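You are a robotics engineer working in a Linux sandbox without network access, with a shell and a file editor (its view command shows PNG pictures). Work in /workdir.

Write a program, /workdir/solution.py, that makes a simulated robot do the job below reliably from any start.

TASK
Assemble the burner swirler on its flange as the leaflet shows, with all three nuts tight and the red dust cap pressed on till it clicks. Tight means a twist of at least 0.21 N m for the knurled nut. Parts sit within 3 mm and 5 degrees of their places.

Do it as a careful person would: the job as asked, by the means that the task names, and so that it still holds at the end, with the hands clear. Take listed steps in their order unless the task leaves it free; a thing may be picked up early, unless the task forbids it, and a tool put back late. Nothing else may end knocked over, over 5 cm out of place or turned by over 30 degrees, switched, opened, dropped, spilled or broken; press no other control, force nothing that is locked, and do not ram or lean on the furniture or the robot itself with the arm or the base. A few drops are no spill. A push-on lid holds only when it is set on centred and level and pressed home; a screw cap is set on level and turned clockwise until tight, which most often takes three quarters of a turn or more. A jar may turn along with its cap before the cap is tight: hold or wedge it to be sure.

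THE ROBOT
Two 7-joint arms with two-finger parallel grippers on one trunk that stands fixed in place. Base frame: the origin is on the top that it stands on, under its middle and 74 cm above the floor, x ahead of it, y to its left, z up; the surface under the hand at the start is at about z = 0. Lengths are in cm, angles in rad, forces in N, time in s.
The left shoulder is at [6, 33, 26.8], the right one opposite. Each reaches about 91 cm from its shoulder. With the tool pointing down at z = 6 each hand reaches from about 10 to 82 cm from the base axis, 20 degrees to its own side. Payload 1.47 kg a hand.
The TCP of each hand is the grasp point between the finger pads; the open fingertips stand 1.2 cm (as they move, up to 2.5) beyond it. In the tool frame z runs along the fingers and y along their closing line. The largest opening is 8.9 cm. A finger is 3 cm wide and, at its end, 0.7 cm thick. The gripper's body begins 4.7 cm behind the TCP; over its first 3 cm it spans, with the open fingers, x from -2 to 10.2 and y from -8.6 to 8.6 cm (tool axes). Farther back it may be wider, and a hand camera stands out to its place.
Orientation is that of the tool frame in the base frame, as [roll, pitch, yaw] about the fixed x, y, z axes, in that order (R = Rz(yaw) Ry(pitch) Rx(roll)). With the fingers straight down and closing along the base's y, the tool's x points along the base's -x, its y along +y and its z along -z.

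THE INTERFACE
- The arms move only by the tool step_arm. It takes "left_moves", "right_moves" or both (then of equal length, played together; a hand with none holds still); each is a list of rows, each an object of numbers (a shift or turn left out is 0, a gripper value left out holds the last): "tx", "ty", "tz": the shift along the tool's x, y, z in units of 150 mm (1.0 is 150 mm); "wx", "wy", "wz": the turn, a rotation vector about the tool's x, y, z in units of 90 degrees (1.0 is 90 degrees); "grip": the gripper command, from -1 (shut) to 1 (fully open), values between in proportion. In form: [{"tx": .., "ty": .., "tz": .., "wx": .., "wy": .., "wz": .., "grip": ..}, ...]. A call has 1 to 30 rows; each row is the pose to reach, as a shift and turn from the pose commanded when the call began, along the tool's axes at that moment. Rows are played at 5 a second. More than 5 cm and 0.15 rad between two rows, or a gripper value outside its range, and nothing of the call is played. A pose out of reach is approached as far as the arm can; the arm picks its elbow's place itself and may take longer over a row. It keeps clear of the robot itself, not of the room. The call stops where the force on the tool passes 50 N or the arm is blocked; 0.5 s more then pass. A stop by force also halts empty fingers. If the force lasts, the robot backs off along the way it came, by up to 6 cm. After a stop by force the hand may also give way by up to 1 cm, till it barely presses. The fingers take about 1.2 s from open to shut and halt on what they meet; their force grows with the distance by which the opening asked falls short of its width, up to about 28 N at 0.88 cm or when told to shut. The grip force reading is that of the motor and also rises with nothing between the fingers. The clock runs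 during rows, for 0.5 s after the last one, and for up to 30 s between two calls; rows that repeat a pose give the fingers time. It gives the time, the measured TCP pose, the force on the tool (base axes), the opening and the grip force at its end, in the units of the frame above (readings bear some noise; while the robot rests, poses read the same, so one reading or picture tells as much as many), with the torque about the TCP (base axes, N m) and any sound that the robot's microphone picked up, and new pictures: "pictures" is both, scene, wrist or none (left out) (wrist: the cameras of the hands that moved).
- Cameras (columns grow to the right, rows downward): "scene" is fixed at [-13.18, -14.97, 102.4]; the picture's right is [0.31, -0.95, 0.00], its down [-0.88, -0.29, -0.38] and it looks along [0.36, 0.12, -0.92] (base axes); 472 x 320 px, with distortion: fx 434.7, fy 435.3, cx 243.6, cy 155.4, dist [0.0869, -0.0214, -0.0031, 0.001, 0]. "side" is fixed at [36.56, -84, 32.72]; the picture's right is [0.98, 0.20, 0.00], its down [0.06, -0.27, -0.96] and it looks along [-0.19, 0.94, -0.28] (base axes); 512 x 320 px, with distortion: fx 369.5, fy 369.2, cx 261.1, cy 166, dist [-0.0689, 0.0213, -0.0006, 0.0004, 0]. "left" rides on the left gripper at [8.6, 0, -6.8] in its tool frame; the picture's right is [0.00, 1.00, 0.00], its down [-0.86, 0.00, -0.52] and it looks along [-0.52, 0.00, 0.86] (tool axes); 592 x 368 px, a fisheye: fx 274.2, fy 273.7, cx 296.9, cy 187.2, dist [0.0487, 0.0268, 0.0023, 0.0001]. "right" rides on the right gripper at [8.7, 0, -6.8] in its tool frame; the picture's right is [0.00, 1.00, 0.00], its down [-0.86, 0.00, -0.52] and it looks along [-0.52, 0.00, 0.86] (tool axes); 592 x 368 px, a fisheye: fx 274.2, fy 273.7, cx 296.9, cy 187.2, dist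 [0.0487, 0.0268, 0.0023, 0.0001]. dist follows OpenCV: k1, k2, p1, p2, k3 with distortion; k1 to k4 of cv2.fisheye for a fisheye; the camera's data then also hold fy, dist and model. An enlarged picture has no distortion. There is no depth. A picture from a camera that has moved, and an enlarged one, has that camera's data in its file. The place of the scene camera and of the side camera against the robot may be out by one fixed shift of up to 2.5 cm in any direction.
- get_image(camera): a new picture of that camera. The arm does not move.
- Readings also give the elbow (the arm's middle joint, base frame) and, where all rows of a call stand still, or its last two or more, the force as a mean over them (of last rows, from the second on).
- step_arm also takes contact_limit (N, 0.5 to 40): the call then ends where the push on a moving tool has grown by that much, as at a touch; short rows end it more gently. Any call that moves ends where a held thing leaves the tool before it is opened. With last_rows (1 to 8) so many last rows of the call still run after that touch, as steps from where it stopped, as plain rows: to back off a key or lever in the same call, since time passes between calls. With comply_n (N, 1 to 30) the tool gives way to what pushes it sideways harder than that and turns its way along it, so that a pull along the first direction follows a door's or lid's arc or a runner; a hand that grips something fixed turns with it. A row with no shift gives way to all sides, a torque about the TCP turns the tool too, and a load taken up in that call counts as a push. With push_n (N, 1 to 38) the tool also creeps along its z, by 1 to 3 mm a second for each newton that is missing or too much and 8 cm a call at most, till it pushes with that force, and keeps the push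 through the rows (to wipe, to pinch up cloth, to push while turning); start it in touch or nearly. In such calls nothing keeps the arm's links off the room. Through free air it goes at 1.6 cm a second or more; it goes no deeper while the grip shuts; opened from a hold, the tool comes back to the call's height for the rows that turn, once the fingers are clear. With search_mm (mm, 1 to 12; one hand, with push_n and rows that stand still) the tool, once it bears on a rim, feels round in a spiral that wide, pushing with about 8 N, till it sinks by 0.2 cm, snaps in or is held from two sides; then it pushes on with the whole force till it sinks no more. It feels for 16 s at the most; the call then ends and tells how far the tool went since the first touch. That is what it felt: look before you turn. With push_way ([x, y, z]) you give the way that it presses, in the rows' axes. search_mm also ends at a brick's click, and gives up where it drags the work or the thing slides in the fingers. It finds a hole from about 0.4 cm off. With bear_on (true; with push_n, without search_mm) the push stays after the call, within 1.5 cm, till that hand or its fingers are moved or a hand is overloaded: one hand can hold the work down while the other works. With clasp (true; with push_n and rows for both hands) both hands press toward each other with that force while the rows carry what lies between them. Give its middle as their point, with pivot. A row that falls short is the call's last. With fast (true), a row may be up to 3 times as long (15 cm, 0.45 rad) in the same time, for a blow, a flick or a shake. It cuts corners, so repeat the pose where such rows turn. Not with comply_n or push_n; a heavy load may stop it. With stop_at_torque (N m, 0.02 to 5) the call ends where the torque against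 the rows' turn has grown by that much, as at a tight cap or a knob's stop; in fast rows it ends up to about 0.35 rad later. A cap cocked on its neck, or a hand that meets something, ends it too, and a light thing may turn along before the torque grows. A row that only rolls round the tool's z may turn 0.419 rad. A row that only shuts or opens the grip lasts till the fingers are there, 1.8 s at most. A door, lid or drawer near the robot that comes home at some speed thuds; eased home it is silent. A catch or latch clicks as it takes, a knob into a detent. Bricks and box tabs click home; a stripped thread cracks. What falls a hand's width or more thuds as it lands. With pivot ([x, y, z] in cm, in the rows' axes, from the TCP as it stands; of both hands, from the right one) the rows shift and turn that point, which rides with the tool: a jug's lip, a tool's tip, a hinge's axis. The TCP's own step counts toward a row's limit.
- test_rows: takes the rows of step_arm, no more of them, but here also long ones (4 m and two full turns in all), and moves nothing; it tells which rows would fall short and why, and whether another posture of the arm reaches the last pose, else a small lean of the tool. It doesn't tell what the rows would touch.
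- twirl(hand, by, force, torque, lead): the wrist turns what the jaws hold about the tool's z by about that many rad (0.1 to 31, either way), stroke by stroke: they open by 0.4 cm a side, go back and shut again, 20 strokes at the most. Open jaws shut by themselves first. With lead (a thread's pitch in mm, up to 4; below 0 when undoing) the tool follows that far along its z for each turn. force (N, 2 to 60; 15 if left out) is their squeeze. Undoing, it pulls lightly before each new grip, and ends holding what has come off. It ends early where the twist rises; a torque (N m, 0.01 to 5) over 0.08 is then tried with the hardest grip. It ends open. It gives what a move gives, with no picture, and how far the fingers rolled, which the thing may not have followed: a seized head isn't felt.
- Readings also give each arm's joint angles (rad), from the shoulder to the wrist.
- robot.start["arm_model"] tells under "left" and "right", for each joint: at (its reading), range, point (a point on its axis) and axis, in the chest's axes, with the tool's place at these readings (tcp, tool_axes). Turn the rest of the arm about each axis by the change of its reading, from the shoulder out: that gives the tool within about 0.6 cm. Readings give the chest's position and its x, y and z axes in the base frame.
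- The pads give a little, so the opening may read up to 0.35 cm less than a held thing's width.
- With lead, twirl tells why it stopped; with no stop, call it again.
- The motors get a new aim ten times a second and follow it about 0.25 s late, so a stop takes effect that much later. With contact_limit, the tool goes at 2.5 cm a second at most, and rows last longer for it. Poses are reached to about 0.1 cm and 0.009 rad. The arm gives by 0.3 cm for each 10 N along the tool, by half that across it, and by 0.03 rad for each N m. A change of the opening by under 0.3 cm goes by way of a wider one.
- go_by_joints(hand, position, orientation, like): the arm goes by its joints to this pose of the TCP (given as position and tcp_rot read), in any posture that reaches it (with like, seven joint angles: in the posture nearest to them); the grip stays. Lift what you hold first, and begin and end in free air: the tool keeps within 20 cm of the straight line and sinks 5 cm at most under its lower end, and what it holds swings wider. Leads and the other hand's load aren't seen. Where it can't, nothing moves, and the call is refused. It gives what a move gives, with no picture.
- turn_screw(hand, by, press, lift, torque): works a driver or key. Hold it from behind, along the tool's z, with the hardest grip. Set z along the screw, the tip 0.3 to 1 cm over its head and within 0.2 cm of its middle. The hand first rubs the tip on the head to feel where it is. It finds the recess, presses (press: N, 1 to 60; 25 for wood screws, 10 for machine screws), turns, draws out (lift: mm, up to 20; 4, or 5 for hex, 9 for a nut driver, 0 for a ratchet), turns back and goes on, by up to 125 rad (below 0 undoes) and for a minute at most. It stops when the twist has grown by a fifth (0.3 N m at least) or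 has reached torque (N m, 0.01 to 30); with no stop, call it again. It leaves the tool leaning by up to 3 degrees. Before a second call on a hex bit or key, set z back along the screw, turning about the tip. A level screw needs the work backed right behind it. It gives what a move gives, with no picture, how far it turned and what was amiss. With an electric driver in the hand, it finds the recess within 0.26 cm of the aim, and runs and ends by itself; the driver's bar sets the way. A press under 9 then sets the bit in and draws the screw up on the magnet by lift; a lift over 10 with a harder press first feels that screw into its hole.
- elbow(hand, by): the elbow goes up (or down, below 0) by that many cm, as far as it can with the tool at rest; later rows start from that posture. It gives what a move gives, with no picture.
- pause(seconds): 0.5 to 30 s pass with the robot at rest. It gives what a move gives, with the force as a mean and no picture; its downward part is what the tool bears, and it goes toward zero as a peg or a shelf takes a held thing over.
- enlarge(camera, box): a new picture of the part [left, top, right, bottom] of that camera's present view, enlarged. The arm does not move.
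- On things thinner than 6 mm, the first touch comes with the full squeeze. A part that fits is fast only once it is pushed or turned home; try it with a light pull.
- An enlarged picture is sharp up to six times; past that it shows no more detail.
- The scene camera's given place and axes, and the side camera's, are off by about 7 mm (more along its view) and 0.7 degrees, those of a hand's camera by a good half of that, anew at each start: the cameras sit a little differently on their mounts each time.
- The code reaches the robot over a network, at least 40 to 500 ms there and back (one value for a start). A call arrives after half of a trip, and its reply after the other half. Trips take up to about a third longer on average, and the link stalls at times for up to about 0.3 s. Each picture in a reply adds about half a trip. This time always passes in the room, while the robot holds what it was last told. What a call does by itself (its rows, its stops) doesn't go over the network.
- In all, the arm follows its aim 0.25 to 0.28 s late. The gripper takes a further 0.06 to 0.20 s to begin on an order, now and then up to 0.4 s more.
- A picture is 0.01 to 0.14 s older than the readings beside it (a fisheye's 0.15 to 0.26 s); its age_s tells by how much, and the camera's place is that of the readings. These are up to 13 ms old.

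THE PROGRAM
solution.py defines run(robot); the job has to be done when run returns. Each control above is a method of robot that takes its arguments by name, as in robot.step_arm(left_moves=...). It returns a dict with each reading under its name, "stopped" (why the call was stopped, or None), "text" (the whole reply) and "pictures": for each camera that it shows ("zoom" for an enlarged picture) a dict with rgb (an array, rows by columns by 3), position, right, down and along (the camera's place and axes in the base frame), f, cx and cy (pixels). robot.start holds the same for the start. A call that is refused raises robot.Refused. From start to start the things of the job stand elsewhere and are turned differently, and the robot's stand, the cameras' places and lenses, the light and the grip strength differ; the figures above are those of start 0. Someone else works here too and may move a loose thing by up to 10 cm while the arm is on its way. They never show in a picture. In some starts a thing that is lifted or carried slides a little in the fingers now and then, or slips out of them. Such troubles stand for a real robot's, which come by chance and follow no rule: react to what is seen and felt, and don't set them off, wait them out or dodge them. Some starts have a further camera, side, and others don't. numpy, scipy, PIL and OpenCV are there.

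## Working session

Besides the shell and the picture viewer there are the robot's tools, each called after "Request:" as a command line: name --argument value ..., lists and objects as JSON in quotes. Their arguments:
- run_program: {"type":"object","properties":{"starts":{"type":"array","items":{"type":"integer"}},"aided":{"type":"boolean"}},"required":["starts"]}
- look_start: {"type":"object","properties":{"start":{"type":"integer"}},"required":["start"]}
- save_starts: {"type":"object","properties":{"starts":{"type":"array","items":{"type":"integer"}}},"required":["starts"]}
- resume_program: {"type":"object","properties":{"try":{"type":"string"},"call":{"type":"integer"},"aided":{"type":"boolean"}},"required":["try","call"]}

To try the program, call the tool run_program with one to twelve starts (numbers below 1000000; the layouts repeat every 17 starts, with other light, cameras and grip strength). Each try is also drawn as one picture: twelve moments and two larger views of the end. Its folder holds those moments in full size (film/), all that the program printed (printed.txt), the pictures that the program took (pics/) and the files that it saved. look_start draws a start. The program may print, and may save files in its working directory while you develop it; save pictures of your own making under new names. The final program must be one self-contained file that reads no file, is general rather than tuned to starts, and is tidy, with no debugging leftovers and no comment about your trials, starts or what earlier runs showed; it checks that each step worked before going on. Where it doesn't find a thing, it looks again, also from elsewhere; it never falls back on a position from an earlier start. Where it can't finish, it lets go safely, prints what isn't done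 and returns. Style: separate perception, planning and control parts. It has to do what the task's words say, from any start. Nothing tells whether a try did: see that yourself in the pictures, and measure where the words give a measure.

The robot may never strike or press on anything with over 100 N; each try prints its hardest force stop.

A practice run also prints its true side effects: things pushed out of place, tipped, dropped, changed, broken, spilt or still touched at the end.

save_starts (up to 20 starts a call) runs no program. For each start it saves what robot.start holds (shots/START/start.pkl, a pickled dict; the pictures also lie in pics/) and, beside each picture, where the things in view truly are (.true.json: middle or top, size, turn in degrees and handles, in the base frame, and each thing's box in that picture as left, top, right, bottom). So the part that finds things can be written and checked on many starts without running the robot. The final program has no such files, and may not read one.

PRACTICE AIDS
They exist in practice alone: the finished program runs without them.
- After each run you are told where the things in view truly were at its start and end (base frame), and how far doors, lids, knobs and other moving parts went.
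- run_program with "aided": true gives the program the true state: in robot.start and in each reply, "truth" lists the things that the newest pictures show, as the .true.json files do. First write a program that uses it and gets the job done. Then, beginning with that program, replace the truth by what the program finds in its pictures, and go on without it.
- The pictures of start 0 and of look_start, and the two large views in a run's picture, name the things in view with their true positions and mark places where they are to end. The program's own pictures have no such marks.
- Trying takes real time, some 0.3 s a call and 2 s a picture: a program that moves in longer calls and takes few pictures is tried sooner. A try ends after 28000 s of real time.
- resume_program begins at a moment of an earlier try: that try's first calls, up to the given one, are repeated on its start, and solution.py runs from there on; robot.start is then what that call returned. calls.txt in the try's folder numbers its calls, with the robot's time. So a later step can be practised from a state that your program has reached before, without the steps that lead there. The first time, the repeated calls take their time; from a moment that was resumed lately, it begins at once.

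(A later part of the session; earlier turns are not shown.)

```bash
cd /workdir && cat src/20_perception.py src/30_planning.py
```

```text
# ======================================================================
# Perception, close up: a thing's pose from its edges
# ======================================================================

class Camera:
    """A hand's camera: its lens, and its pose in the tool's frame."""

    def __init__(self, picture, tool):
        axes = np.stack([picture["right"], picture["down"], picture["along"]], 1)
        self.mount = inverse(tool) @ pose(picture["position"], Rotation.from_matrix(axes).as_matrix())
        self.lens = Lens(picture)


class Lens:
    def __init__(self, picture):
        self.focal = np.array([picture["f"], picture.get("fy", picture["f"])], float)
        self.middle = np.array([picture["cx"], picture["cy"]], float)
        self.size = np.array(picture["rgb"].shape[1::-1])
        self.fisheye = picture["dist"] if picture.get("model") == "fisheye" else None

    def project(self, points):
        """The pixels of points in the camera's frame."""
        flat, depth = points[..., :2], points[..., 2:]
        if self.fisheye is None:
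            return self.middle + self.focal * flat / np.maximum(depth, 1e-3)
        angle = np.arctan2(np.linalg.norm(flat, axis=-1, keepdims=True), depth)
        bent = angle * np.polyval([*self.fisheye[::-1], 1], angle ** 2)
        return self.middle + self.focal * unit(flat) * bent

    def shows(self, points, border=3):
        pixels = self.project(points)
        return (((pixels > border) & (pixels < self.size - 1 - border)).all(-1)
                & (points[..., 2] > 0.37 * np.linalg.norm(points, axis=-1)))


class View:
    """A picture from a hand's camera, and the state of that hand."""

    def __init__(self, picture, camera, tool, opening):
        self.camera, self.tool, self.opening = camera, tool, opening
        self.lens = Lens(picture)
        self.rgb = np.asarray(picture["rgb"], np.float32)
        self.pixels_per_mrad = self.lens.focal[0] / 1000
        self.smoothed = {}

    def eye(self):
        return self.tool @ self.camera.mount

    def pixels(self, points):
        return self.lens.project(apply(inverse(self.eye()), points))

    def shows(self, points):
        return self.lens.shows(apply(inverse(self.eye()), points))

    def tones(self, blur):
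        """The picture smoothed by blur pixels, on a scale that does justice to dark things."""
        if blur not in self.smoothed:
            self.smoothed[blur] = np.sqrt(cv2.GaussianBlur(self.rgb, (0, 0), blur) + 8)
        return self.smoothed[blur]

    def colours(self, points):
        return sample(self.rgb, self.pixels(points))


def sample(image, pixels):
    flat = np.clip(pixels.reshape(-1, 2), -9, 9999).astype(np.float32)
    padded = np.vstack([flat, np.zeros((-len(flat) % 1024, 2), np.float32)]).reshape(-1, 1024, 2)
    values = cv2.remap(image, padded, None, cv2.INTER_LINEAR, borderMode=cv2.BORDER_REPLICATE)
    return values.reshape(-1, *image.shape[2:])[:len(flat)].reshape(pixels.shape[:-1] + image.shape[2:])


class Outline:
    """The edges of a shape that a view shows when the shape is near the pose T."""

    def __init__(self, view, shape, T, screens=None, focus=None):
        """screens: solids that may hide it; focus: the point in its frame round which edges count most."""
        world, eye = apply(T, shape.points), view.eye()[:3, 3]
        solids = shape.at(T) + finger_shape(view.opening).at(view.tool) + (screens or Shape())
        seen = view.shows(world)
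        seen[seen] = ~solids.hides(world[seen], eye)
        self.view, self.points, self.tangents = view, shape.points[seen], shape.tangents[seen]
        self.weights = np.ones(len(self.points))
        if focus is not None:
            self.weights = 0.1 + 1 / (1 + (np.linalg.norm(self.points - focus, axis=1) / 3) ** 4)

    def project(self, to_camera):
        """Pixels and normals of the edge points, for one pose in the camera's frame or a stack of them."""
        R, p = np.swapaxes(to_camera[..., :3, :3], -1, -2), to_camera[..., None, :3, 3]
        pixels = self.view.lens.project(self.points @ R + p)
        along = unit(self.view.lens.project((self.points + 0.02 * self.tangents) @ R + p) - pixels)
        return pixels, along[..., ::-1] * [-1, 1]

    def scores(self, poses, tolerance):
        """How well the picture's edges run along the outline at each of poses, give or take tolerance cm."""
        view = self.view
        to_camera = inverse(view.eye()) @ poses
        pixels_per_cm = view.lens.focal[0] / np.linalg.norm(to_camera[:, :3, 3].mean(0))
        blur = round(max(0.7, 0.6 * tolerance * pixels_per_cm), 1)
        dy, dx = np.gradient(view.tones(blur) * blur, axis=(0, 1))
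        xx, yy, xy = (dx * dx).sum(2), (dy * dy).sum(2), (dx * dy).sum(2)
        energy = np.sqrt(xx + yy) + 1e-6
        grain = np.dstack([xx - yy, 2 * xy]) / (energy * (energy + 0.25))[..., None]
        scores = []
        for chunk in np.array_split(to_camera, 1 + len(poses) // 400):
            pixels, n = self.project(chunk)
            g = sample(grain, pixels)
            agree = g[..., 0] * (n[..., 0] ** 2 - n[..., 1] ** 2) + g[..., 1] * 2 * n[..., 0] * n[..., 1]
            scores.append(agree @ self.weights / (self.weights.sum() + 1e-9))
        return np.concatenate(scores)

    def edges(self, to_camera, reach):
        """The strongest edge within reach mrad of each point: its pixel, the normal, whether there is one."""
        pixels, normals = self.project(to_camera)
        reach = max(2.0, reach * self.view.pixels_per_mrad)
        steps = np.arange(-reach - 1, reach + 1.01, 0.5)
        tones = sample(self.view.tones(1.0), pixels[:, None] + normals[:, None] * steps[:, None])
        slope = np.linalg.norm(tones[:, 2:] - tones[:, :-2], axis=2)
        before, here, after = slope[:, :-2], slope[:, 1:-1], slope[:, 2:]
        merit = np.sqrt(here) * (here >= before) * (here >= after) * np.exp(-0.8 * (steps[2:-2] / reach) ** 2)
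        rows, best = np.arange(len(pixels)), merit.argmax(1)
        a, b, c = before[rows, best], here[rows, best], after[rows, best]
        offset = steps[2:-2][best] + 0.25 * (a - c) / np.minimum(a - 2 * b + c, -1e-6)
        return pixels + normals * offset[:, None], normals, (merit.max(1) > 0) & (b > 0.1)


def align(outlines, to_camera, spread, reaches):
    """The numbers x, each about 0 give or take its spread, that lay the outlines on their pictures' edges.

    to_camera(x, outline) is the outline's pose in its camera's frame.
    Returns x, and for each outline which of its points then lie on an edge."""
    spread = np.array(spread, float)
    x = np.zeros(len(spread))
    weights = np.concatenate([outline.weights for outline in outlines])
    for reach in reaches:
        edges = [outline.edges(to_camera(x, outline), reach) for outline in outlines]
        found = np.concatenate([edge[2] for edge in edges])

        def misses(y):
            return np.concatenate([
                ((o.view.lens.project(apply(to_camera(y, o), o.points)) - pixels) * normals).sum(1) / o.view.pixels_per_mrad
                for o, (pixels, normals, _) in zip(outlines, edges)])

        slopes = np.stack([misses(x + d) - misses(x) for d in np.diag(spread * 1e-3)], 1) * 1e3
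        for _ in range(4):
            miss = misses(x)
            trust = 0.1 * weights * found / (1 + (miss / max(1.0, reach / 4)) ** 2)
            x -= spread * np.linalg.solve(slopes.T @ (trust[:, None] * slopes) + np.eye(len(x)),
                                          slopes.T @ (trust * miss) + x / spread)
    hits = np.split(found & (np.abs(misses(x)) < 3.5), np.cumsum([len(o.points) for o in outlines])[:-1])
    return x, hits


def span(reach, step):
    count = int(np.ceil(reach / step))
    return np.arange(-count, count + 1) * step


def locate(view, shape, T, reach, turn=0.0, screens=None, focus=None):
    """The pose of an upright shape within reach cm and turn rad of T, and the share of its edges that were seen."""
    size = np.linalg.norm(shape.points[:, :2], axis=1).max()
    turns = turn > 0
    while True:
        outline = Outline(view, shape, T, screens, focus)
        if len(outline.points) < 12:
            return T, 0.0
        if reach < 0.15:
            break
        step = min(0.3, max(0.08, reach / 6))
        poses = np.array([moved(T, (dx, dy, 0)) @ standing(0, 0, 0, yaw) for dx in span(reach, step)
                          for dy in span(reach, step) for yaw in span(turn, 1.5 * step / size)])
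        T = poses[outline.scores(poses, step).argmax()]
        reach, turn = 1.2 * step, min(turn, 1.8 * step / size)

    def placed(x):
        return moved(T, (x[0], x[1], 0)) @ standing(0, 0, 0, x[2] * turns)

    to_camera = inverse(view.eye())
    x, (hits,) = align([outline], lambda x, _: to_camera @ placed(x), (0.3, 0.3, 0.05), (12, 8, 5, 4))
    return placed(x), np.average(hits, weights=outline.weights)


def calibrate(camera, views, shape, T):
    """Corrects the camera's mount from views of one shape; returns that shape's pose and the share of edges seen."""
    for reaches in ((40, 25, 16, 10), (10, 7, 5, 4, 4)):
        outlines, mount = [Outline(view, shape, T) for view in views], camera.mount

        def placed(x):
            return moved(T, (x[6], x[7], 0)) @ standing(0, 0, 0, x[8])

        x, hits = align(outlines, lambda x, o: inverse(o.view.tool @ mount @ twist(x[:6])) @ placed(x),
                        [0.5] * 3 + [0.01] * 3 + [1, 1, 0.05], reaches)
        camera.mount, T = mount @ twist(x[:6]), placed(x)
    return T, np.concatenate(hits).mean()


# ======================================================================
# Planning: what is in the way, which posture reaches a pose, and by which route
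# ======================================================================

@dataclass
class Room:
    """The walls, the tall things on the table, and the things of the job."""
    table: np.ndarray = None                      # its pose; the top spans 0 to size along x and y
    size: np.ndarray = None
    walls: list = field(default_factory=list)     # (outward normal, offset)
    gaps: np.ndarray = None                       # distance to the tall things, on a 1 cm grid over the table
    things: list = field(default_factory=list)

    def distance(self, points):
        """How far each point is from the walls and the tall things, less what they may be off by."""
        best = np.full(points.shape[:-1], 99.0)
        for normal, offset in self.walls:
            best = np.minimum(best, offset - points @ normal - 1.0)
        if self.gaps is not None:
            p = apply(inverse(self.table), points)
            inside = np.clip(p, 0, np.array(self.gaps.shape) - 1)
            gap = ndimage.map_coordinates(self.gaps, np.moveaxis(inside, -1, 0), order=1)
            best = np.minimum(best, np.hypot(gap, np.linalg.norm(p - inside, axis=-1)) - 0.8)
        return best

    def of_kind(self, kind):
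        return [thing for thing in self.things if thing.kind is kind]


@dataclass
class Reach:
    """A posture for the first of some poses, the room left round the arm in all of them, and its cost."""
    T: np.ndarray
    q: np.ndarray
    clearance: float
    cost: float


def ball_gaps(middles, radii, others):
    """For each posture, the least gap between its balls (n, m, 3) and other balls, fixed or per posture."""
    squares = ((middles ** 2).sum(-1)[..., None] + (others[..., :3] ** 2).sum(-1)[..., None, :]
               - 2 * middles @ np.swapaxes(others[..., :3], -1, -2))
    return (np.sqrt(np.maximum(squares, 0)) - radii[:, None] - others[..., None, :, 3]).min((1, 2))


def body_balls(arm, q, opening):
    frames = arm.frames(q)
    hand = hand_balls(opening)
    return np.vstack([np.c_[arm.balls(frames)[0], arm.radii], arm.column,
                      np.c_[apply(arm.tool(q), hand[:, :3]), hand[:, 3]]])


class Planner:
    """Plans for one arm while the other stands still."""

    ROLLS = np.arange(-2.9, 2.95, 0.145)
    AMPLE = 3.0   # more clearance than this is worth nothing

    def __init__(self, arm, room, other_balls, opening, load=None, touched=()):
        """load: points of what the hand holds, in the tool's frame; touched: things that the hand may be at."""
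        self.arm, self.room = arm, room
        self.fixed = np.vstack([pole_balls(), other_balls + [0, 0, 0, 1.5]])
        self.hand = hand_balls(opening)
        if load is not None:
            self.hand = np.vstack([self.hand, np.c_[load, np.zeros(len(load))]])
        self.solids = [(thing, thing.solid()) for thing in room.things if thing not in touched]

    def hand_clearance(self, R, p):
        """The room left round the hand at tool poses R (n, 3, 3), p (n, 3)."""
        middles, radii = p[:, None] + self.hand[:, :3] @ R.transpose(0, 2, 1), self.hand[:, 3]
        gaps = self.room.distance(middles)
        for thing, solid in self.solids:
            near = np.linalg.norm(middles - thing.T[:3, 3], axis=-1) < thing.kind.radius + 14
            if near.any():
                gaps[near] = np.minimum(gaps[near], 2 * solid.distance(middles[near]) - radii[np.nonzero(near)[1]] - 0.5)
        gaps = np.minimum((gaps - radii).min(1), ball_gaps(middles, radii, np.vstack([self.fixed, self.arm.column])))
        return np.where((middles[..., 2] - radii).min(1) < -0.1, -9.0, gaps)

    def arm_clearance(self, q):
        """The room left round the links, and between the hand and the upper arm, in postures (n, 7)."""
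        arm, frames = self.arm, self.arm.frames(q)
        middles, (R, p) = arm.balls(frames), frames[7]
        bulky = self.hand[self.hand[:, 3] > 1]
        outer = np.concatenate([middles[:, arm.links > 4], p[:, None] + bulky[:, :3] @ R.transpose(0, 2, 1)], 1)
        outer_radii = np.r_[arm.radii[arm.links > 4], bulky[:, 3]]
        upper = np.concatenate([middles, np.broadcast_to(arm.radii[:, None], (len(p), len(arm.radii), 1))], -1)
        return np.min([(np.minimum(self.room.distance(middles), middles[..., 2] - 8) - arm.radii).min(1),
                       ball_gaps(middles, arm.radii, self.fixed),
                       ball_gaps(outer, outer_radii, arm.column[:5]),
                       ball_gaps(outer, outer_radii, upper[:, :6])], 0)

    def clearance(self, q):
        return np.minimum(self.arm_clearance(q), self.hand_clearance(*self.arm.frames(q)[7]))

    def reach(self, poses, near, turn=0.0):
        """The best posture that passes through poses, and can roll the tool on by turn; None if there is none."""
        arm, stack = self.arm, np.array(poses)
        hand = self.hand_clearance(stack[:, :3, :3], stack[:, :3, 3]).min()
        if hand < 0:
            return None
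        q = np.array([arm.postures(T, self.ROLLS) for T in poses])
        q = q[:, np.isfinite(q).all((0, 2))]
        q = q[:, (np.abs(q - q[0]).max((0, 2)) < 1.2) & (np.abs(q[0, :, 4]) < 2.0)
              & (np.abs(q[0, :, 6] + turn * arm.signs[6]) < 2.9)]
        if not q.size:
            return None
        clearance = np.minimum(hand, self.arm_clearance(q.reshape(-1, 7)).reshape(q.shape[:2]).min(0))
        to_limit = np.minimum(q - arm.limits[:, 0], arm.limits[:, 1] - q).min((0, 2))
        cost = (np.maximum(self.AMPLE - clearance, 0) ** 2 + 0.8 * q[0, :, 4] ** 2 + 0.25 * np.abs(q[0, :, 2])
                + 0.15 * np.abs(q[0] - near).max(1) + 8 * np.maximum(0.25 - to_limit, 0)
                + 6 * np.maximum(0.9 - q[:, :, 3].min(0), 0) + 4 * np.abs(q - q[0]).max((0, 2)) ** 2)
        cost[clearance < 0] = np.inf
        best = cost.argmin()
        return Reach(poses[0], q[0, best], clearance[best], cost[best]) if np.isfinite(cost[best]) else None

    def free(self, a, b, margin):
        """Whether the straight way between two postures keeps the margin, or what its ends have."""
        count = int(np.abs(b - a).max() / 0.035) + 4
        clearance = self.clearance(a + (b - a) * np.linspace(0, 1, count)[:, None])
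        share = np.linspace(0, 1, count)
        ease = margin * np.abs(b - a).max() / 0.25
        needed = np.minimum(margin, np.minimum(clearance[0] + ease * share, clearance[-1] + ease * (1 - share)) - 0.4)
        return (clearance >= needed).all()

    def route(self, start, goal, barred=()):
        """Postures that lead from start to goal by straight moves of the joints."""
        for margin in (2.0, 0.7):
            if ((tuple(start), tuple(goal)) not in barred) and self.free(start, goal, margin):
                return [goal]
            nodes = np.array([start, goal] + self.waypoints(start, goal, margin))
            cost = 0.6 + np.abs(nodes[:, None] - nodes).max(-1)
            cost += 0.02 * self.arm.frames(nodes)[7][1][:, 2]
            known = set()
            while True:
                length, before = dijkstra(np.where(np.isfinite(cost), cost, 0), indices=0, return_predecessors=True)
                if not np.isfinite(length[1]):
                    break
                path = [1]
                while path[0] != 0:
                    path.insert(0, before[path[0]])
                for leg in zip(path, path[1:]):
                    a, b = nodes[list(leg)]
                    if leg not in known and ((tuple(a), tuple(b)) in barred or not self.free(a, b, margin)):
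                        cost[leg] = np.inf
                        break
                    known.add(leg)
                else:
                    return list(nodes[path[1:]])
        raise Failed("no free way for the arm")

    def waypoints(self, start, goal, margin):
        """Postures over, and drawn back from, both ends of a move, and some in the open between them."""
        arm, nodes = self.arm, []
        for q in (start, goal, (start + goal) / 2):
            T = arm.tool(q)
            out = unit((T[:3, 3] - arm.shoulder) * [1, 1, 0])
            shifts = [h * UP for h in (4, 9, 16, 26)] + [-8 * T[:3, 2]]
            shifts += [h * UP + d * out for h in (6, 18) for d in (-12, 10)]
            for shift in shifts:
                options = arm.postures(moved(T, shift), q[6] + np.linspace(-0.6, 0.6, 9))
                if np.isfinite(options).any():
                    nodes.append(options[np.nanargmin(np.abs(options - q).sum(1))])
            azimuth = np.arctan2(out[1], out[0])
            for roll in (0.0, q[6]):
                for lean, bend in ((-0.5, 2.3), (-0.2, 1.9)):
                    nodes.append(np.array([azimuth * arm.signs[0], lean, 0, bend, 0, PI - bend + lean, roll]))
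        nodes = np.array(nodes)
        nodes = nodes[((nodes > arm.limits[:, 0]) & (nodes < arm.limits[:, 1])).all(1)]
        return list(nodes[self.clearance(nodes) >= margin])
```

```bash
cd /workdir && cat src/40_control.py dev/f_survey.py dev/lib.py dev/build.py dev/sheet.py; cat layouts.txt | head -80
```

```text
# ======================================================================
# Control: one hand's moves, readings and pictures
# ======================================================================

class Rig:
    """The robot, its newest readings, and its two hands."""

    def __init__(self, robot):
        self.robot, self.readings, self.heard = robot, robot.start, []
        self.room = Room()
        self.hands = [Hand(self, name) for name in HANDS]

    def call(self, control, **arguments):
        reply = getattr(self.robot, control)(**arguments)
        if "clock" in reply and "left_position" in reply:
            self.readings = reply
        if reply.get("heard"):
            self.heard.append(str(reply["heard"]))
        return reply


class Hand:
    def __init__(self, rig, name):
        start = rig.robot.start
        self.rig, self.name = rig, name
        self.arm = Arm(start["arm_model"][name], start["chest position"])
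        self.aim = self.tool()          # the pose last commanded
        self.camera = Camera(start["pictures"][name], self.aim)
        self.load = None                # the Thing that it holds, with its pose in the tool's frame
        self.rest = None                # where it waits while the other hand works
        self.still = True

    def reading(self, name):
        return np.array(self.rig.readings[f"{self.name}_{name}"], float)

    def tool(self):
        return pose(self.reading("position"), Rotation.from_euler("xyz", self.reading("tcp_rot")).as_matrix())

    def joints(self):
        return self.reading("joint angles")

    def opening(self):
        return float(self.reading("opening"))

    def other(self):
        return next(hand for hand in self.rig.hands if hand is not self)

    def planner(self, opening=None, load=None, touched=(), other_at=None):
        other = self.other()
        balls = body_balls(other.arm, other.joints() if other_at is None else other_at, other.opening())
        load = load or self.load
        return Planner(self.arm, self.rig.room, balls, self.opening() if opening is None else opening,
                       load and load.solid().points[::4], touched)

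    # ---- moves

    def travel(self, q, touched=()):
        """Goes by the joints, round what is in the way, to the posture q."""
        planner, barred, start = self.planner(touched=touched), set(), self.joints()
        for _ in range(8):
            for goal in planner.route(start, q, barred):
                T = self.arm.tool(goal)
                try:
                    reply = self.rig.call("go_by_joints", hand=self.name, position=T[:3, 3].tolist(), like=goal.tolist(),
                                          orientation=Rotation.from_matrix(T[:3, :3]).as_euler("xyz").tolist())
                except self.rig.robot.Refused:
                    barred.add((tuple(start), tuple(goal)))
                    break
                self.aim, self.still, start = T, False, goal
                if reply["stopped"]:
                    self.aim = self.tool()
                    raise Failed(f"the {self.name} arm was stopped: {reply['stopped']}")
            else:
                return
        raise Failed(f"the {self.name} arm refuses that posture")

    def rows(self, T, step, turn=0.14):
        way = inverse(self.aim) @ T
        shift, spin = way[:3, 3], Rotation.from_matrix(way[:3, :3]).as_rotvec()
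        count = int(max(1, np.ceil(np.linalg.norm(shift) / step), np.ceil(np.linalg.norm(spin) / turn)))
        return [row(shift * i / count, spin * i / count) for i in range(1, count + 1)]

    def play(self, rows, **options):
        self.still = False
        return self.rig.call("step_arm", **{f"{self.name}_moves": rows}, **options)

    def move(self, T, step=3.0, **options):
        """Goes straight to T; returns whether it got there without a stop."""
        rows = self.rows(T, step)
        if len(rows) > 30:
            way = inverse(self.aim) @ T
            half = self.aim @ twist(np.r_[way[:3, 3], Rotation.from_matrix(way[:3, :3]).as_rotvec()] / 2)
            return self.move(half, step, **options) and self.move(T, step, **options)
        stopped = self.play(rows, **options)["stopped"]
        here = self.tool()
        if stopped and "row's line" in stopped:
            way = unit(T[:3, 3] - self.aim[:3, 3])
            self.aim = pose(self.aim[:3, 3] + way * (way @ (here - self.aim)[:3, 3]), here[:3, :3])
        elif stopped or np.linalg.norm((here - T)[:3, 3]) > 0.7:
            self.aim = here
        else:
            self.aim = T
            return True
        return False

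    def grip(self, opening):
        self.play([{"grip": float(np.clip(opening / 4.45 - 1, -1, 1))}])

    def settle(self):
        if not self.still:
            self.rig.call("pause", seconds=0.5)
            self.still = True

    # ---- pictures

    def look(self, points=None):
        """A view of all that the camera sees, or an enlarged one round points."""
        self.settle()
        lens, tool = self.camera.lens, self.tool()
        if points is None:
            picture = self.rig.call("get_image", camera=self.name)["pictures"][self.name]
        else:
            pixels = np.clip(lens.project(apply(inverse(tool @ self.camera.mount), points)), 0, lens.size)
            half = np.clip(np.ptp(pixels, axis=0).max() / 2 + 8, 50, lens.size.min() / 2)
            middle = np.clip((pixels.min(0) + pixels.max(0)) / 2, half, lens.size - half)
            box = [int(round(edge)) for edge in (*(middle - half), *(middle + half))]
            picture = self.rig.call("enlarge", camera=self.name, box=box)["pictures"]["zoom"]
        return View(picture, self.camera, tool, self.opening())


def row(shift=(0, 0, 0), spin=(0, 0, 0)):
    return dict(zip(("tx", "ty", "tz", "wx", "wy", "wz"), [*map(float, np.divide(shift, 15)), *map(float, np.divide(spin, PI / 2))]))
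def run(robot):
    import pickle,time
    rig=Rig(robot); L,R=rig.hands; log=[]; truth={}
    def shot(h,tag):
        h.settle(); r=robot.get_image(camera=h.name)
        for t in r.get('truth') or []:
            truth[(t['name'],round(t['centre'][0]),round(t['centre'][1]))]=t
        log.append(dict(tag=tag,hand=h.name,pic=r['pictures'][h.name],readings={k:v for k,v in rig.readings.items() if k not in('pictures','truth')}))
    def go(h,p,heading):
        o=h.planner().reach([pose(p,pointing_down(heading))],h.joints())
        if o is None: print('no reach',h.name,p,heading); return False
        h.travel(o.q); return True
    try:
        for h,st in ((R,(18,-14,36)),(L,(30,30,36))):
            # draw in along the arm, then stand
            T=h.tool(); out=(T[:3,3]-h.arm.shoulder)*[1,1,0]; r=np.linalg.norm(out)
            p=h.arm.shoulder*[1,1,0]+out/r*min(r,30)+[0,0,36]
            h.move(raised(T,36-T[2,3]),4.5); h.move(pose(p,T[:3,:3]),4.5)
        for h,st in ((R,(18,-14,36)),(L,(30,30,36))):
            az=np.arctan2(st[1]-h.arm.shoulder[1],st[0]-6)
            for d in ((135,45,-45,-135) if h is R else (-135,-45,45,135)):
                if go(h,st,az+np.radians(d)): shot(h,'s1')
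        for h,st,hs in ((L,(25,55,36),(-90,30)),(L,(48,42,36),(-120,-30)),(L,(0,10,36),(0,)),(L,(22,55,36),()),(R,(2,-12,36),(0,)),):
            for d in hs:
                if go(h,st,np.radians(d)): shot(h,'s2')
            if not hs: go(h,st,0.5)
        for h in (L,R):
            h.grip(0); print('grip force',h.reading('finger_force'))
    except Failed as e: print('FAILED',e)
    finally:
        pickle.dump(dict(start=robot.start,log=log,truth=list(truth.values())),open('survey.pkl','wb'))
        print('cpu',time.process_time(),'clock',rig.readings['clock'])
import glob,pickle,sys,time
for _f in sorted(glob.glob('/workdir/src/*.py')): exec(compile(open(_f).read(),_f,'exec'))
np.set_printoptions(precision=2,suppress=True,linewidth=170)
def rundir(n): return glob.glob(f'/workdir/runs/{n:03d}_*')[0]
def sheet(ims,cols,w=None,path='/workdir/tmp/a.png'):
    if w: ims=[cv2.resize(i,(w,int(i.shape[0]*w/i.shape[1])),interpolation=cv2.INTER_AREA) for i in ims]
    H=max(i.shape[0] for i in ims); W=max(i.shape[1] for i in ims); rows=-(-len(ims)//cols)
    o=np.zeros((rows*H,cols*W,3),np.uint8)
    for k,i in enumerate(ims): o[k//cols*H:k//cols*H+i.shape[0],k%cols*W:k%cols*W+i.shape[1]]=i if i.ndim==3 else i[...,None]
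    cv2.imwrite(path,o[:,:,::-1])
import glob,sys
s=''.join(open(f).read() for f in sorted(glob.glob('/workdir/src/*.py')))
for f in sys.argv[1:]: s+='\n\n'+open(f).read()
open('/workdir/solution.py','w').write(s)
import sys,cv2,glob,numpy as np
def sheet(ims,out,cols=4,w=480,h=480,labels=None):
    cells=[]
    for i,im in enumerate(ims):
        s=min(w/im.shape[1],h/im.shape[0]); im=cv2.resize(im,None,fx=s,fy=s,interpolation=cv2.INTER_AREA)
        c=np.zeros((h,w,3),np.uint8); c[:im.shape[0],:im.shape[1]]=im[:h,:w]
        cv2.putText(c,str(labels[i] if labels else i),(5,18),0,0.55,(0,255,255),1); cells.append(c)
    while len(cells)%cols: cells.append(cells[0]*0)
    cv2.imwrite(out,np.vstack([np.hstack(cells[r:r+cols]) for r in range(0,len(cells),cols)]))
if __name__=='__main__':
    cols,w,h=map(int,sys.argv[1:4]); fs=sys.argv[4:]
    sheet([cv2.imread(f) for f in fs],'/workdir/tmp/a.png',cols,w,h,[f.split('/')[-1][:-4] for f in fs])
4.12.0 2.3.5
== 0 [36.52, 14.15, 33.0] [3.142, 0.0, -3.142] [42.46, -18.43, 26.13] [3.141, 0.0, 3.141] [0.0, -0.01, 26.8] [6.0, 33.0, 0.0] [6.0, -33.0, 0.0] {'scene': ((320, 472, 3), 434.7, 'radial', [np.float64(-13.18), np.float64(-14.97), np.float64(102.4)])} [('left', 274.2, (368, 592, 3), 'fisheye'), ('right', 274.2, (368, 592, 3), 'fisheye')]
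    burner flange [18.9, 6.2, 3.5] [18.8, 18.8, 7.0] 82.0 0 []
    copper seal ring [1.7, 23.7, 0.5] [5.6, 5.6, 0.9] -18.0 0 []
    fuel nozzle [15.9, 49.0, 1.6] [2.0, 2.0, 3.2] -150.0 0 []
    hub cone [30.0, 27.7, 1.6] [3.4, 3.4, 3.2] -17.0 0 []
    knurled nut [1.6, -18.8, 0.8] [2.8, 2.8, 1.6] 71.0 0 []
    knurled nut [15.0, -31.4, 0.8] [2.8, 2.8, 1.6] 96.0 0 []
    outlet cover [23.0, -16.9, 2.0] [16.5, 16.4, 4.0] -88.0 0 []
    swirl vane [17.1, 23.1, 3.2] [3.2, 0.5, 4.0] 0.0 0 []
    swirl vane [17.1, 26.7, 3.2] [3.2, 0.5, 4.0] 0.0 0 []
    swirl vane [17.1, 30.3, 3.2] [3.2, 0.5, 4.0] 0.0 0 []
    swirl vane [17.1, 33.9, 3.2] [3.2, 0.5, 4.0] 0.0 0 []
    swirl vane [22.5, 21.3, 3.2] [3.2, 0.5, 4.0] 0.0 0 []
    swirl vane [22.5, 24.9, 3.2] [3.2, 0.5, 4.0] 0.0 0 []
    swirl vane [22.5, 28.5, 3.2] [3.2, 0.5, 4.0] 0.0 0 []
    swirl vane [22.5, 32.1, 3.2] [3.2, 0.5, 4.0] 0.0 0 []
    swirl vane [22.5, 35.7, 3.2] [3.2, 0.5, 4.0] 0.0 0 []
== 1 [43.6, 40.31, 26.51] [3.142, 0.0, 3.141] [38.89, -4.53, 30.03] [3.141, 0.0, -3.141] [-0.02, -0.01, 26.8] [6.0, 33.0, 0.0] [6.0, -33.0, 0.0] {'scene': ((320, 472, 3), 419.2, 'radial', [np.float64(68.0), np.float64(32.4), np.float64(142.08)])} [('left', 274.2, (368, 592, 3), 'fisheye'), ('right', 274.2, (368, 592, 3), 'fisheye')]
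    burner flange [36.1, 14.5, 3.5] [18.8, 18.8, 7.0] -133.0 0 []
    copper seal ring [67.9, 55.8, 0.5] [5.6, 5.6, 0.9] 32.0 0 []
    fuel nozzle [43.2, 25.9, 1.6] [2.0, 2.0, 3.2] -67.0 0 []
    hub cone [49.0, 48.4, 1.6] [3.4, 3.4, 3.2] 81.0 0 []
    knurled nut [5.7, -9.9, 0.8] [2.8, 2.8, 1.6] 157.0 0 []
    knurled nut [17.0, 22.4, 0.8] [2.8, 2.8, 1.6] -113.0 0 []
    outlet cover [22.4, -1.3, 2.0] [16.5, 16.4, 4.0] 138.0 0 []
    swirl vane [49.7, 31.1, 3.2] [3.2, 0.5, 4.0] -36.0 0 []
    swirl vane [51.8, 34.0, 3.2] [3.2, 0.5, 4.0] -36.0 0 []
    swirl vane [53.0, 26.5, 3.2] [3.2, 0.5, 4.0] -36.0 0 []
    swirl vane [54.0, 36.9, 3.2] [3.2, 0.5, 4.0] -36.0 0 []
    swirl vane [55.1, 29.4, 3.2] [3.2, 0.5, 4.0] -36.0 0 []
    swirl vane [56.1, 39.8, 3.2] [3.2, 0.5, 4.0] -36.0 0 []
    swirl vane [57.3, 32.3, 3.2] [3.2, 0.5, 4.0] -36.0 0 []
    swirl vane [59.4, 35.2, 3.2] [3.2, 0.5, 4.0] -36.0 0 []
    swirl vane [61.5, 38.1, 3.2] [3.2, 0.5, 4.0] -36.0 0 []
== 2 [6.86, 73.05, 30.25] [3.141, 0.0, 3.141] [45.6, 7.97, 24.76] [-3.142, 0.0, 3.14] [0.0, -0.01, 26.79] [6.0, 33.0, 0.0] [6.0, -33.0, 0.0] {'scene': ((320, 472, 3), 187.9, 'radial', [np.float64(-9.0), np.float64(2.88), np.float64(75.66)])} [('left', 274.2, (368, 592, 3), 'fisheye'), ('right', 274.2, (368, 592, 3), 'fisheye')]
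    burner flange [31.0, 19.7, 3.5] [18.8, 18.8, 7.0] 177.0 0 []
    copper seal ring [31.0, 62.3, 0.5] [5.6, 5.6, 0.9] -150.0 0 []
    fuel nozzle [20.6, 77.4, 1.6] [2.0, 2.0, 3.2] 156.0 0 []
    hub cone [4.7, 45.3, 1.6] [3.4, 3.4, 3.2] 145.0 0 []
    knurled nut [9.8, 24.9, 0.8] [2.8, 2.8, 1.6] -155.0 0 []
    knurled nut [41.3, 4.3, 0.8] [2.8, 2.8, 1.6] 57.0 0 []
    outlet cover [22.5, -1.5, 2.0] [16.5, 16.4, 4.0] -12.0 0 []
    swirl vane [21.1, 45.7, 3.2] [3.2, 0.5, 4.0] 17.0 0 []
    swirl vane [22.2, 42.2, 3.2] [3.2, 0.5, 4.0] 17.0 0 []
    swirl vane [23.2, 38.8, 3.2] [3.2, 0.5, 4.0] 17.0 0 []
    swirl vane [24.3, 35.4, 3.2] [3.2, 0.5, 4.0] 17.0 0 []
    swirl vane [25.8, 49.0, 3.2] [3.2, 0.5, 4.0] 17.0 0 []
    swirl vane [26.8, 45.5, 3.2] [3.2, 0.5, 4.0] 17.0 0 []
    swirl vane [27.9, 42.1, 3.2] [3.2, 0.5, 4.0] 17.0 0 []
    swirl vane [28.9, 38.6, 3.2] [3.2, 0.5, 4.0] 17.0 0 []
    swirl vane [30.0, 35.2, 3.2] [3.2, 0.5, 4.0] 17.0 0 []
== 3 [34.43, 30.91, 34.67] [-3.141, 0.0, -3.142] [46.1, -3.91, 35.23] [-3.141, 0.0, -3.141] [-0.0, 0.01, 26.8] [6.0, 33.0, 0.0] [6.0, -33.0, 0.0] {'scene': ((320, 472, 3), 193.6, 'radial', [np.float64(-8.14), np.float64(2.05), np.float64(76.12)])} [('left', 274.2, (368, 592, 3), 'fisheye'), ('right', 274.2, (368, 592, 3), 'fisheye')]
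    burner flange [30.4, 15.8, 3.5] [18.8, 18.8, 7.0] -82.0 0 []
    copper seal ring [14.1, 47.5, 0.5] [5.6, 5.6, 0.9] 52.0 0 []
    fuel nozzle [16.7, 28.9, 1.6] [2.0, 2.0, 3.2] -170.0 0 []
    hub cone [37.3, 59.5, 1.6] [3.4, 3.4, 3.2] -9.0 0 []
    knurled nut [31.4, 1.5, 0.8] [2.8, 2.8, 1.6] -165.0 0 []
    knurled nut [50.0, -31.8, 0.8] [2.8, 2.8, 1.6] -119.0 0 []
    outlet cover [43.5, -9.9, 2.0] [16.5, 16.4, 4.0] 178.0 0 []
    swirl vane [26.4, 41.8, 3.2] [3.2, 0.5, 4.0] 32.0 0 []
    swirl vane [28.3, 38.8, 3.2] [3.2, 0.5, 4.0] 32.0 0 []
    swirl vane [30.1, 46.2, 3.2] [3.2, 0.5, 4.0] 32.0 0 []
    swirl vane [30.3, 35.7, 3.2] [3.2, 0.5, 4.0] 32.0 0 []
    swirl vane [32.0, 43.2, 3.2] [3.2, 0.5, 4.0] 32.0 0 []
    swirl vane [32.2, 32.7, 3.2] [3.2, 0.5, 4.0] 32.0 0 []
    swirl vane [33.9, 40.1, 3.2] [3.2, 0.5, 4.0] 32.0 0 []
    swirl vane [35.8, 37.1, 3.2] [3.2, 0.5, 4.0] 32.0 0 []
    swirl vane [37.7, 34.0, 3.2] [3.2, 0.5, 4.0] 32.0 0 []
== 4 [6.87, 73.03, 34.21] [-3.141, 0.0, 3.141] [46.26, 0.4, 30.77] [-3.141, 0.0, 3.141] [-0.02, -0.01, 26.8] [6.0, 33.0, 0.0] [6.0, -33.0, 0.0] {'scene': ((320, 472, 3), 247.8, 'radial', [np.float64(-9.27), np.float64(2.63), np.float64(75.42)])} [('left', 274.2, (368, 592, 3), 'fisheye'), ('right', 274.2, (368, 592, 3), 'fisheye')]
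    burner flange [27.1, 17.9, 3.5] [18.8, 18.8, 7.0] -115.0 0 []
    copper seal ring [11.0, 58.4, 0.5] [5.6, 5.6, 0.9] 14.0 0 []
    fuel nozzle [19.1, 62.3, 1.6] [2.0, 2.0, 3.2] 14.0 0 []
    hub cone [34.4, 34.0, 1.6] [3.4, 3.4, 3.2] 179.0 0 []
    knurled nut [20.9, -2.3, 0.8] [2.8, 2.8, 1.6] -166.0 0 []
    knurled nut [41.0, -19.3, 0.8] [2.8, 2.8, 1.6] -33.0 0 []
    outlet cover [12.8, -15.1, 2.0] [16.5, 16.4, 4.0] 178.0 0 []
    swirl vane [20.2, 46.9, 3.2] [3.2, 0.5, 4.0] 6.0 0 []
    swirl vane [20.5, 43.3, 3.2] [3.2, 0.5, 4.0] 6.0 0 []
    swirl vane [20.8, 39.7, 3.2] [3.2, 0.5, 4.0] 6.0 0 []
```

```bash
cd /workdir && python3 - <<'E'
import re
cur=None
for l in open('layouts.txt'):
    if l.startswith('=='):
        m=re.match(r'== (\d+) (\[.*?\]) \[.*?\] (\[.*?\])',l); print('\n',m.group(1),'L',m.group(2),'R',m.group(3),end=' | ')
    elif 'vane' not in l and l.startswith('   '):
        m=re.match(r'\s+(.*?) \[([-\d.]+), ([-\d.]+)',l); print(m.group(1).split()[-1],m.group(2),m.group(3),end='; ')
E
ls runs; ls runs/016*; ls start0/pics shots/6 shots/6/pics
```

```text
 0 L [36.52, 14.15, 33.0] R [42.46, -18.43, 26.13] | flange 18.9 6.2; ring 1.7 23.7; nozzle 15.9 49.0; cone 30.0 27.7; nut 1.6 -18.8; nut 15.0 -31.4; cover 23.0 -16.9; 
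 1 L [43.6, 40.31, 26.51] R [38.89, -4.53, 30.03] | flange 36.1 14.5; ring 67.9 55.8; nozzle 43.2 25.9; cone 49.0 48.4; nut 5.7 -9.9; nut 17.0 22.4; cover 22.4 -1.3; 
 2 L [6.86, 73.05, 30.25] R [45.6, 7.97, 24.76] | flange 31.0 19.7; ring 31.0 62.3; nozzle 20.6 77.4; cone 4.7 45.3; nut 9.8 24.9; nut 41.3 4.3; cover 22.5 -1.5; 
 3 L [34.43, 30.91, 34.67] R [46.1, -3.91, 35.23] | flange 30.4 15.8; ring 14.1 47.5; nozzle 16.7 28.9; cone 37.3 59.5; nut 31.4 1.5; nut 50.0 -31.8; cover 43.5 -9.9; 
 4 L [6.87, 73.03, 34.21] R [46.26, 0.4, 30.77] | flange 27.1 17.9; ring 11.0 58.4; nozzle 19.1 62.3; cone 34.4 34.0; nut 20.9 -2.3; nut 41.0 -19.3; cover 12.8 -15.1; 
 5 L [10.13, 62.09, 29.66] R [46.27, 1.11, 30.68] | flange 31.2 15.1; ring 44.3 55.7; nozzle 44.1 37.7; cone 23.3 60.0; nut 21.7 -3.1; nut 30.1 -34.8; cover 45.9 -10.0; 
 6 L [38.64, 53.52, 35.54] R [46.18, 3.18, 34.15] | flange 36.8 17.0; ring 57.4 31.1; nozzle 54.0 53.7; cone 71.2 30.3; nut -7.3 -4.0; nut 17.0 -26.2; cover 23.0 -3.3; 
 7 L [6.61, 62.37, 33.43] R [46.27, 0.32, 35.0] | flange 24.9 17.0; ring 19.4 53.2; nozzle 29.3 63.6; cone 27.0 55.0; nut 9.4 -19.7; nut 14.9 -26.9; cover 22.4 -9.5; 
 8 L [35.97, 29.13, 33.42] R [52.06, 0.03, 30.17] | flange 38.4 13.5; ring 38.6 49.9; nozzle 33.0 26.9; cone 53.7 60.8; nut -1.2 14.7; nut 14.0 24.7; cover 23.1 -3.1; 
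 9 L [36.14, 52.91, 35.5] R [46.17, 2.89, 27.53] | flange 30.4 20.7; ring 22.4 70.1; nozzle 35.6 59.0; cone 13.6 65.7; nut 21.8 -30.2; nut 41.7 2.3; cover 20.5 -1.7; 
 10 L [42.47, 47.98, 30.42] R [38.7, 6.02, 31.28] | flange 37.1 15.8; ring 61.9 48.6; nozzle 68.4 36.9; cone 37.0 41.7; nut 7.6 -15.4; nut 15.3 -14.0; cover 20.7 2.0; 
 11 L [35.51, 53.35, 34.72] R [38.84, 4.99, 34.49] | flange 34.2 16.8; ring 67.1 61.6; nozzle 28.3 33.5; cone 45.0 48.1; nut -3.7 -15.9; nut 10.7 -12.2; cover 21.1 -1.6; 
 12 L [36.1, 28.98, 31.68] R [46.02, -4.95, 25.6] | flange 24.3 10.1; ring 34.6 55.0; nozzle 34.0 26.1; cone 26.3 61.7; nut 20.5 -34.3; nut 28.3 -11.5; cover 38.9 -31.5; 
 13 L [40.43, 49.71, 26.13] R [46.25, 1.22, 27.8] | flange 35.2 16.1; ring 74.1 27.5; nozzle 50.5 53.7; cone 63.2 23.8; nut 9.8 -12.1; nut 13.3 -15.9; cover 21.8 -1.2; 
 14 L [6.87, 73.05, 35.53] R [38.69, 5.79, 34.18] | flange 25.9 21.5; ring 6.5 46.3; nozzle 35.9 36.9; cone 36.9 56.6; nut 39.2 -6.9; nut 48.3 -12.1; cover 16.5 -0.4; 
 15 L [22.06, 69.69, 31.68] R [46.23, -1.4, 31.29] | flange 35.2 16.3; ring 32.1 59.2; nozzle 40.4 59.6; cone 23.2 52.8; nut 16.6 11.8; nut 47.1 -20.3; cover 19.1 -7.4; 
 16 L [35.46, 37.53, 32.1] R [45.93, 5.81, 27.47] | flange 25.3 10.5; ring 51.4 51.8; nozzle 23.0 29.6; cone 44.6 13.4; nut -8.3 3.1; nut -5.3 -14.9; cover 14.4 -15.3; 002_start0
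003_start15
004_start15
005_start15
006_start15
007_start15
008_start15
009_start15
010_start15
011_start15
012_start15
013_start15
014_start15
015_start15
016_start6
calls.txt
film
film.png
pics
printed.txt
solution.py
survey.pkl
shots/6:
pics
start.pkl

shots/6/pics:
000_left.json
000_left.png
000_left.true.json
000_right.json
000_right.png
000_right.true.json
000_scene.json
000_scene.png
000_scene.true.json
000_side.json
000_side.png
000_side.true.json

start0/pics:
000_left.json
000_left.png
000_right.json
000_right.png
000_scene.json
000_scene.png
000_side.json
000_side.png
```

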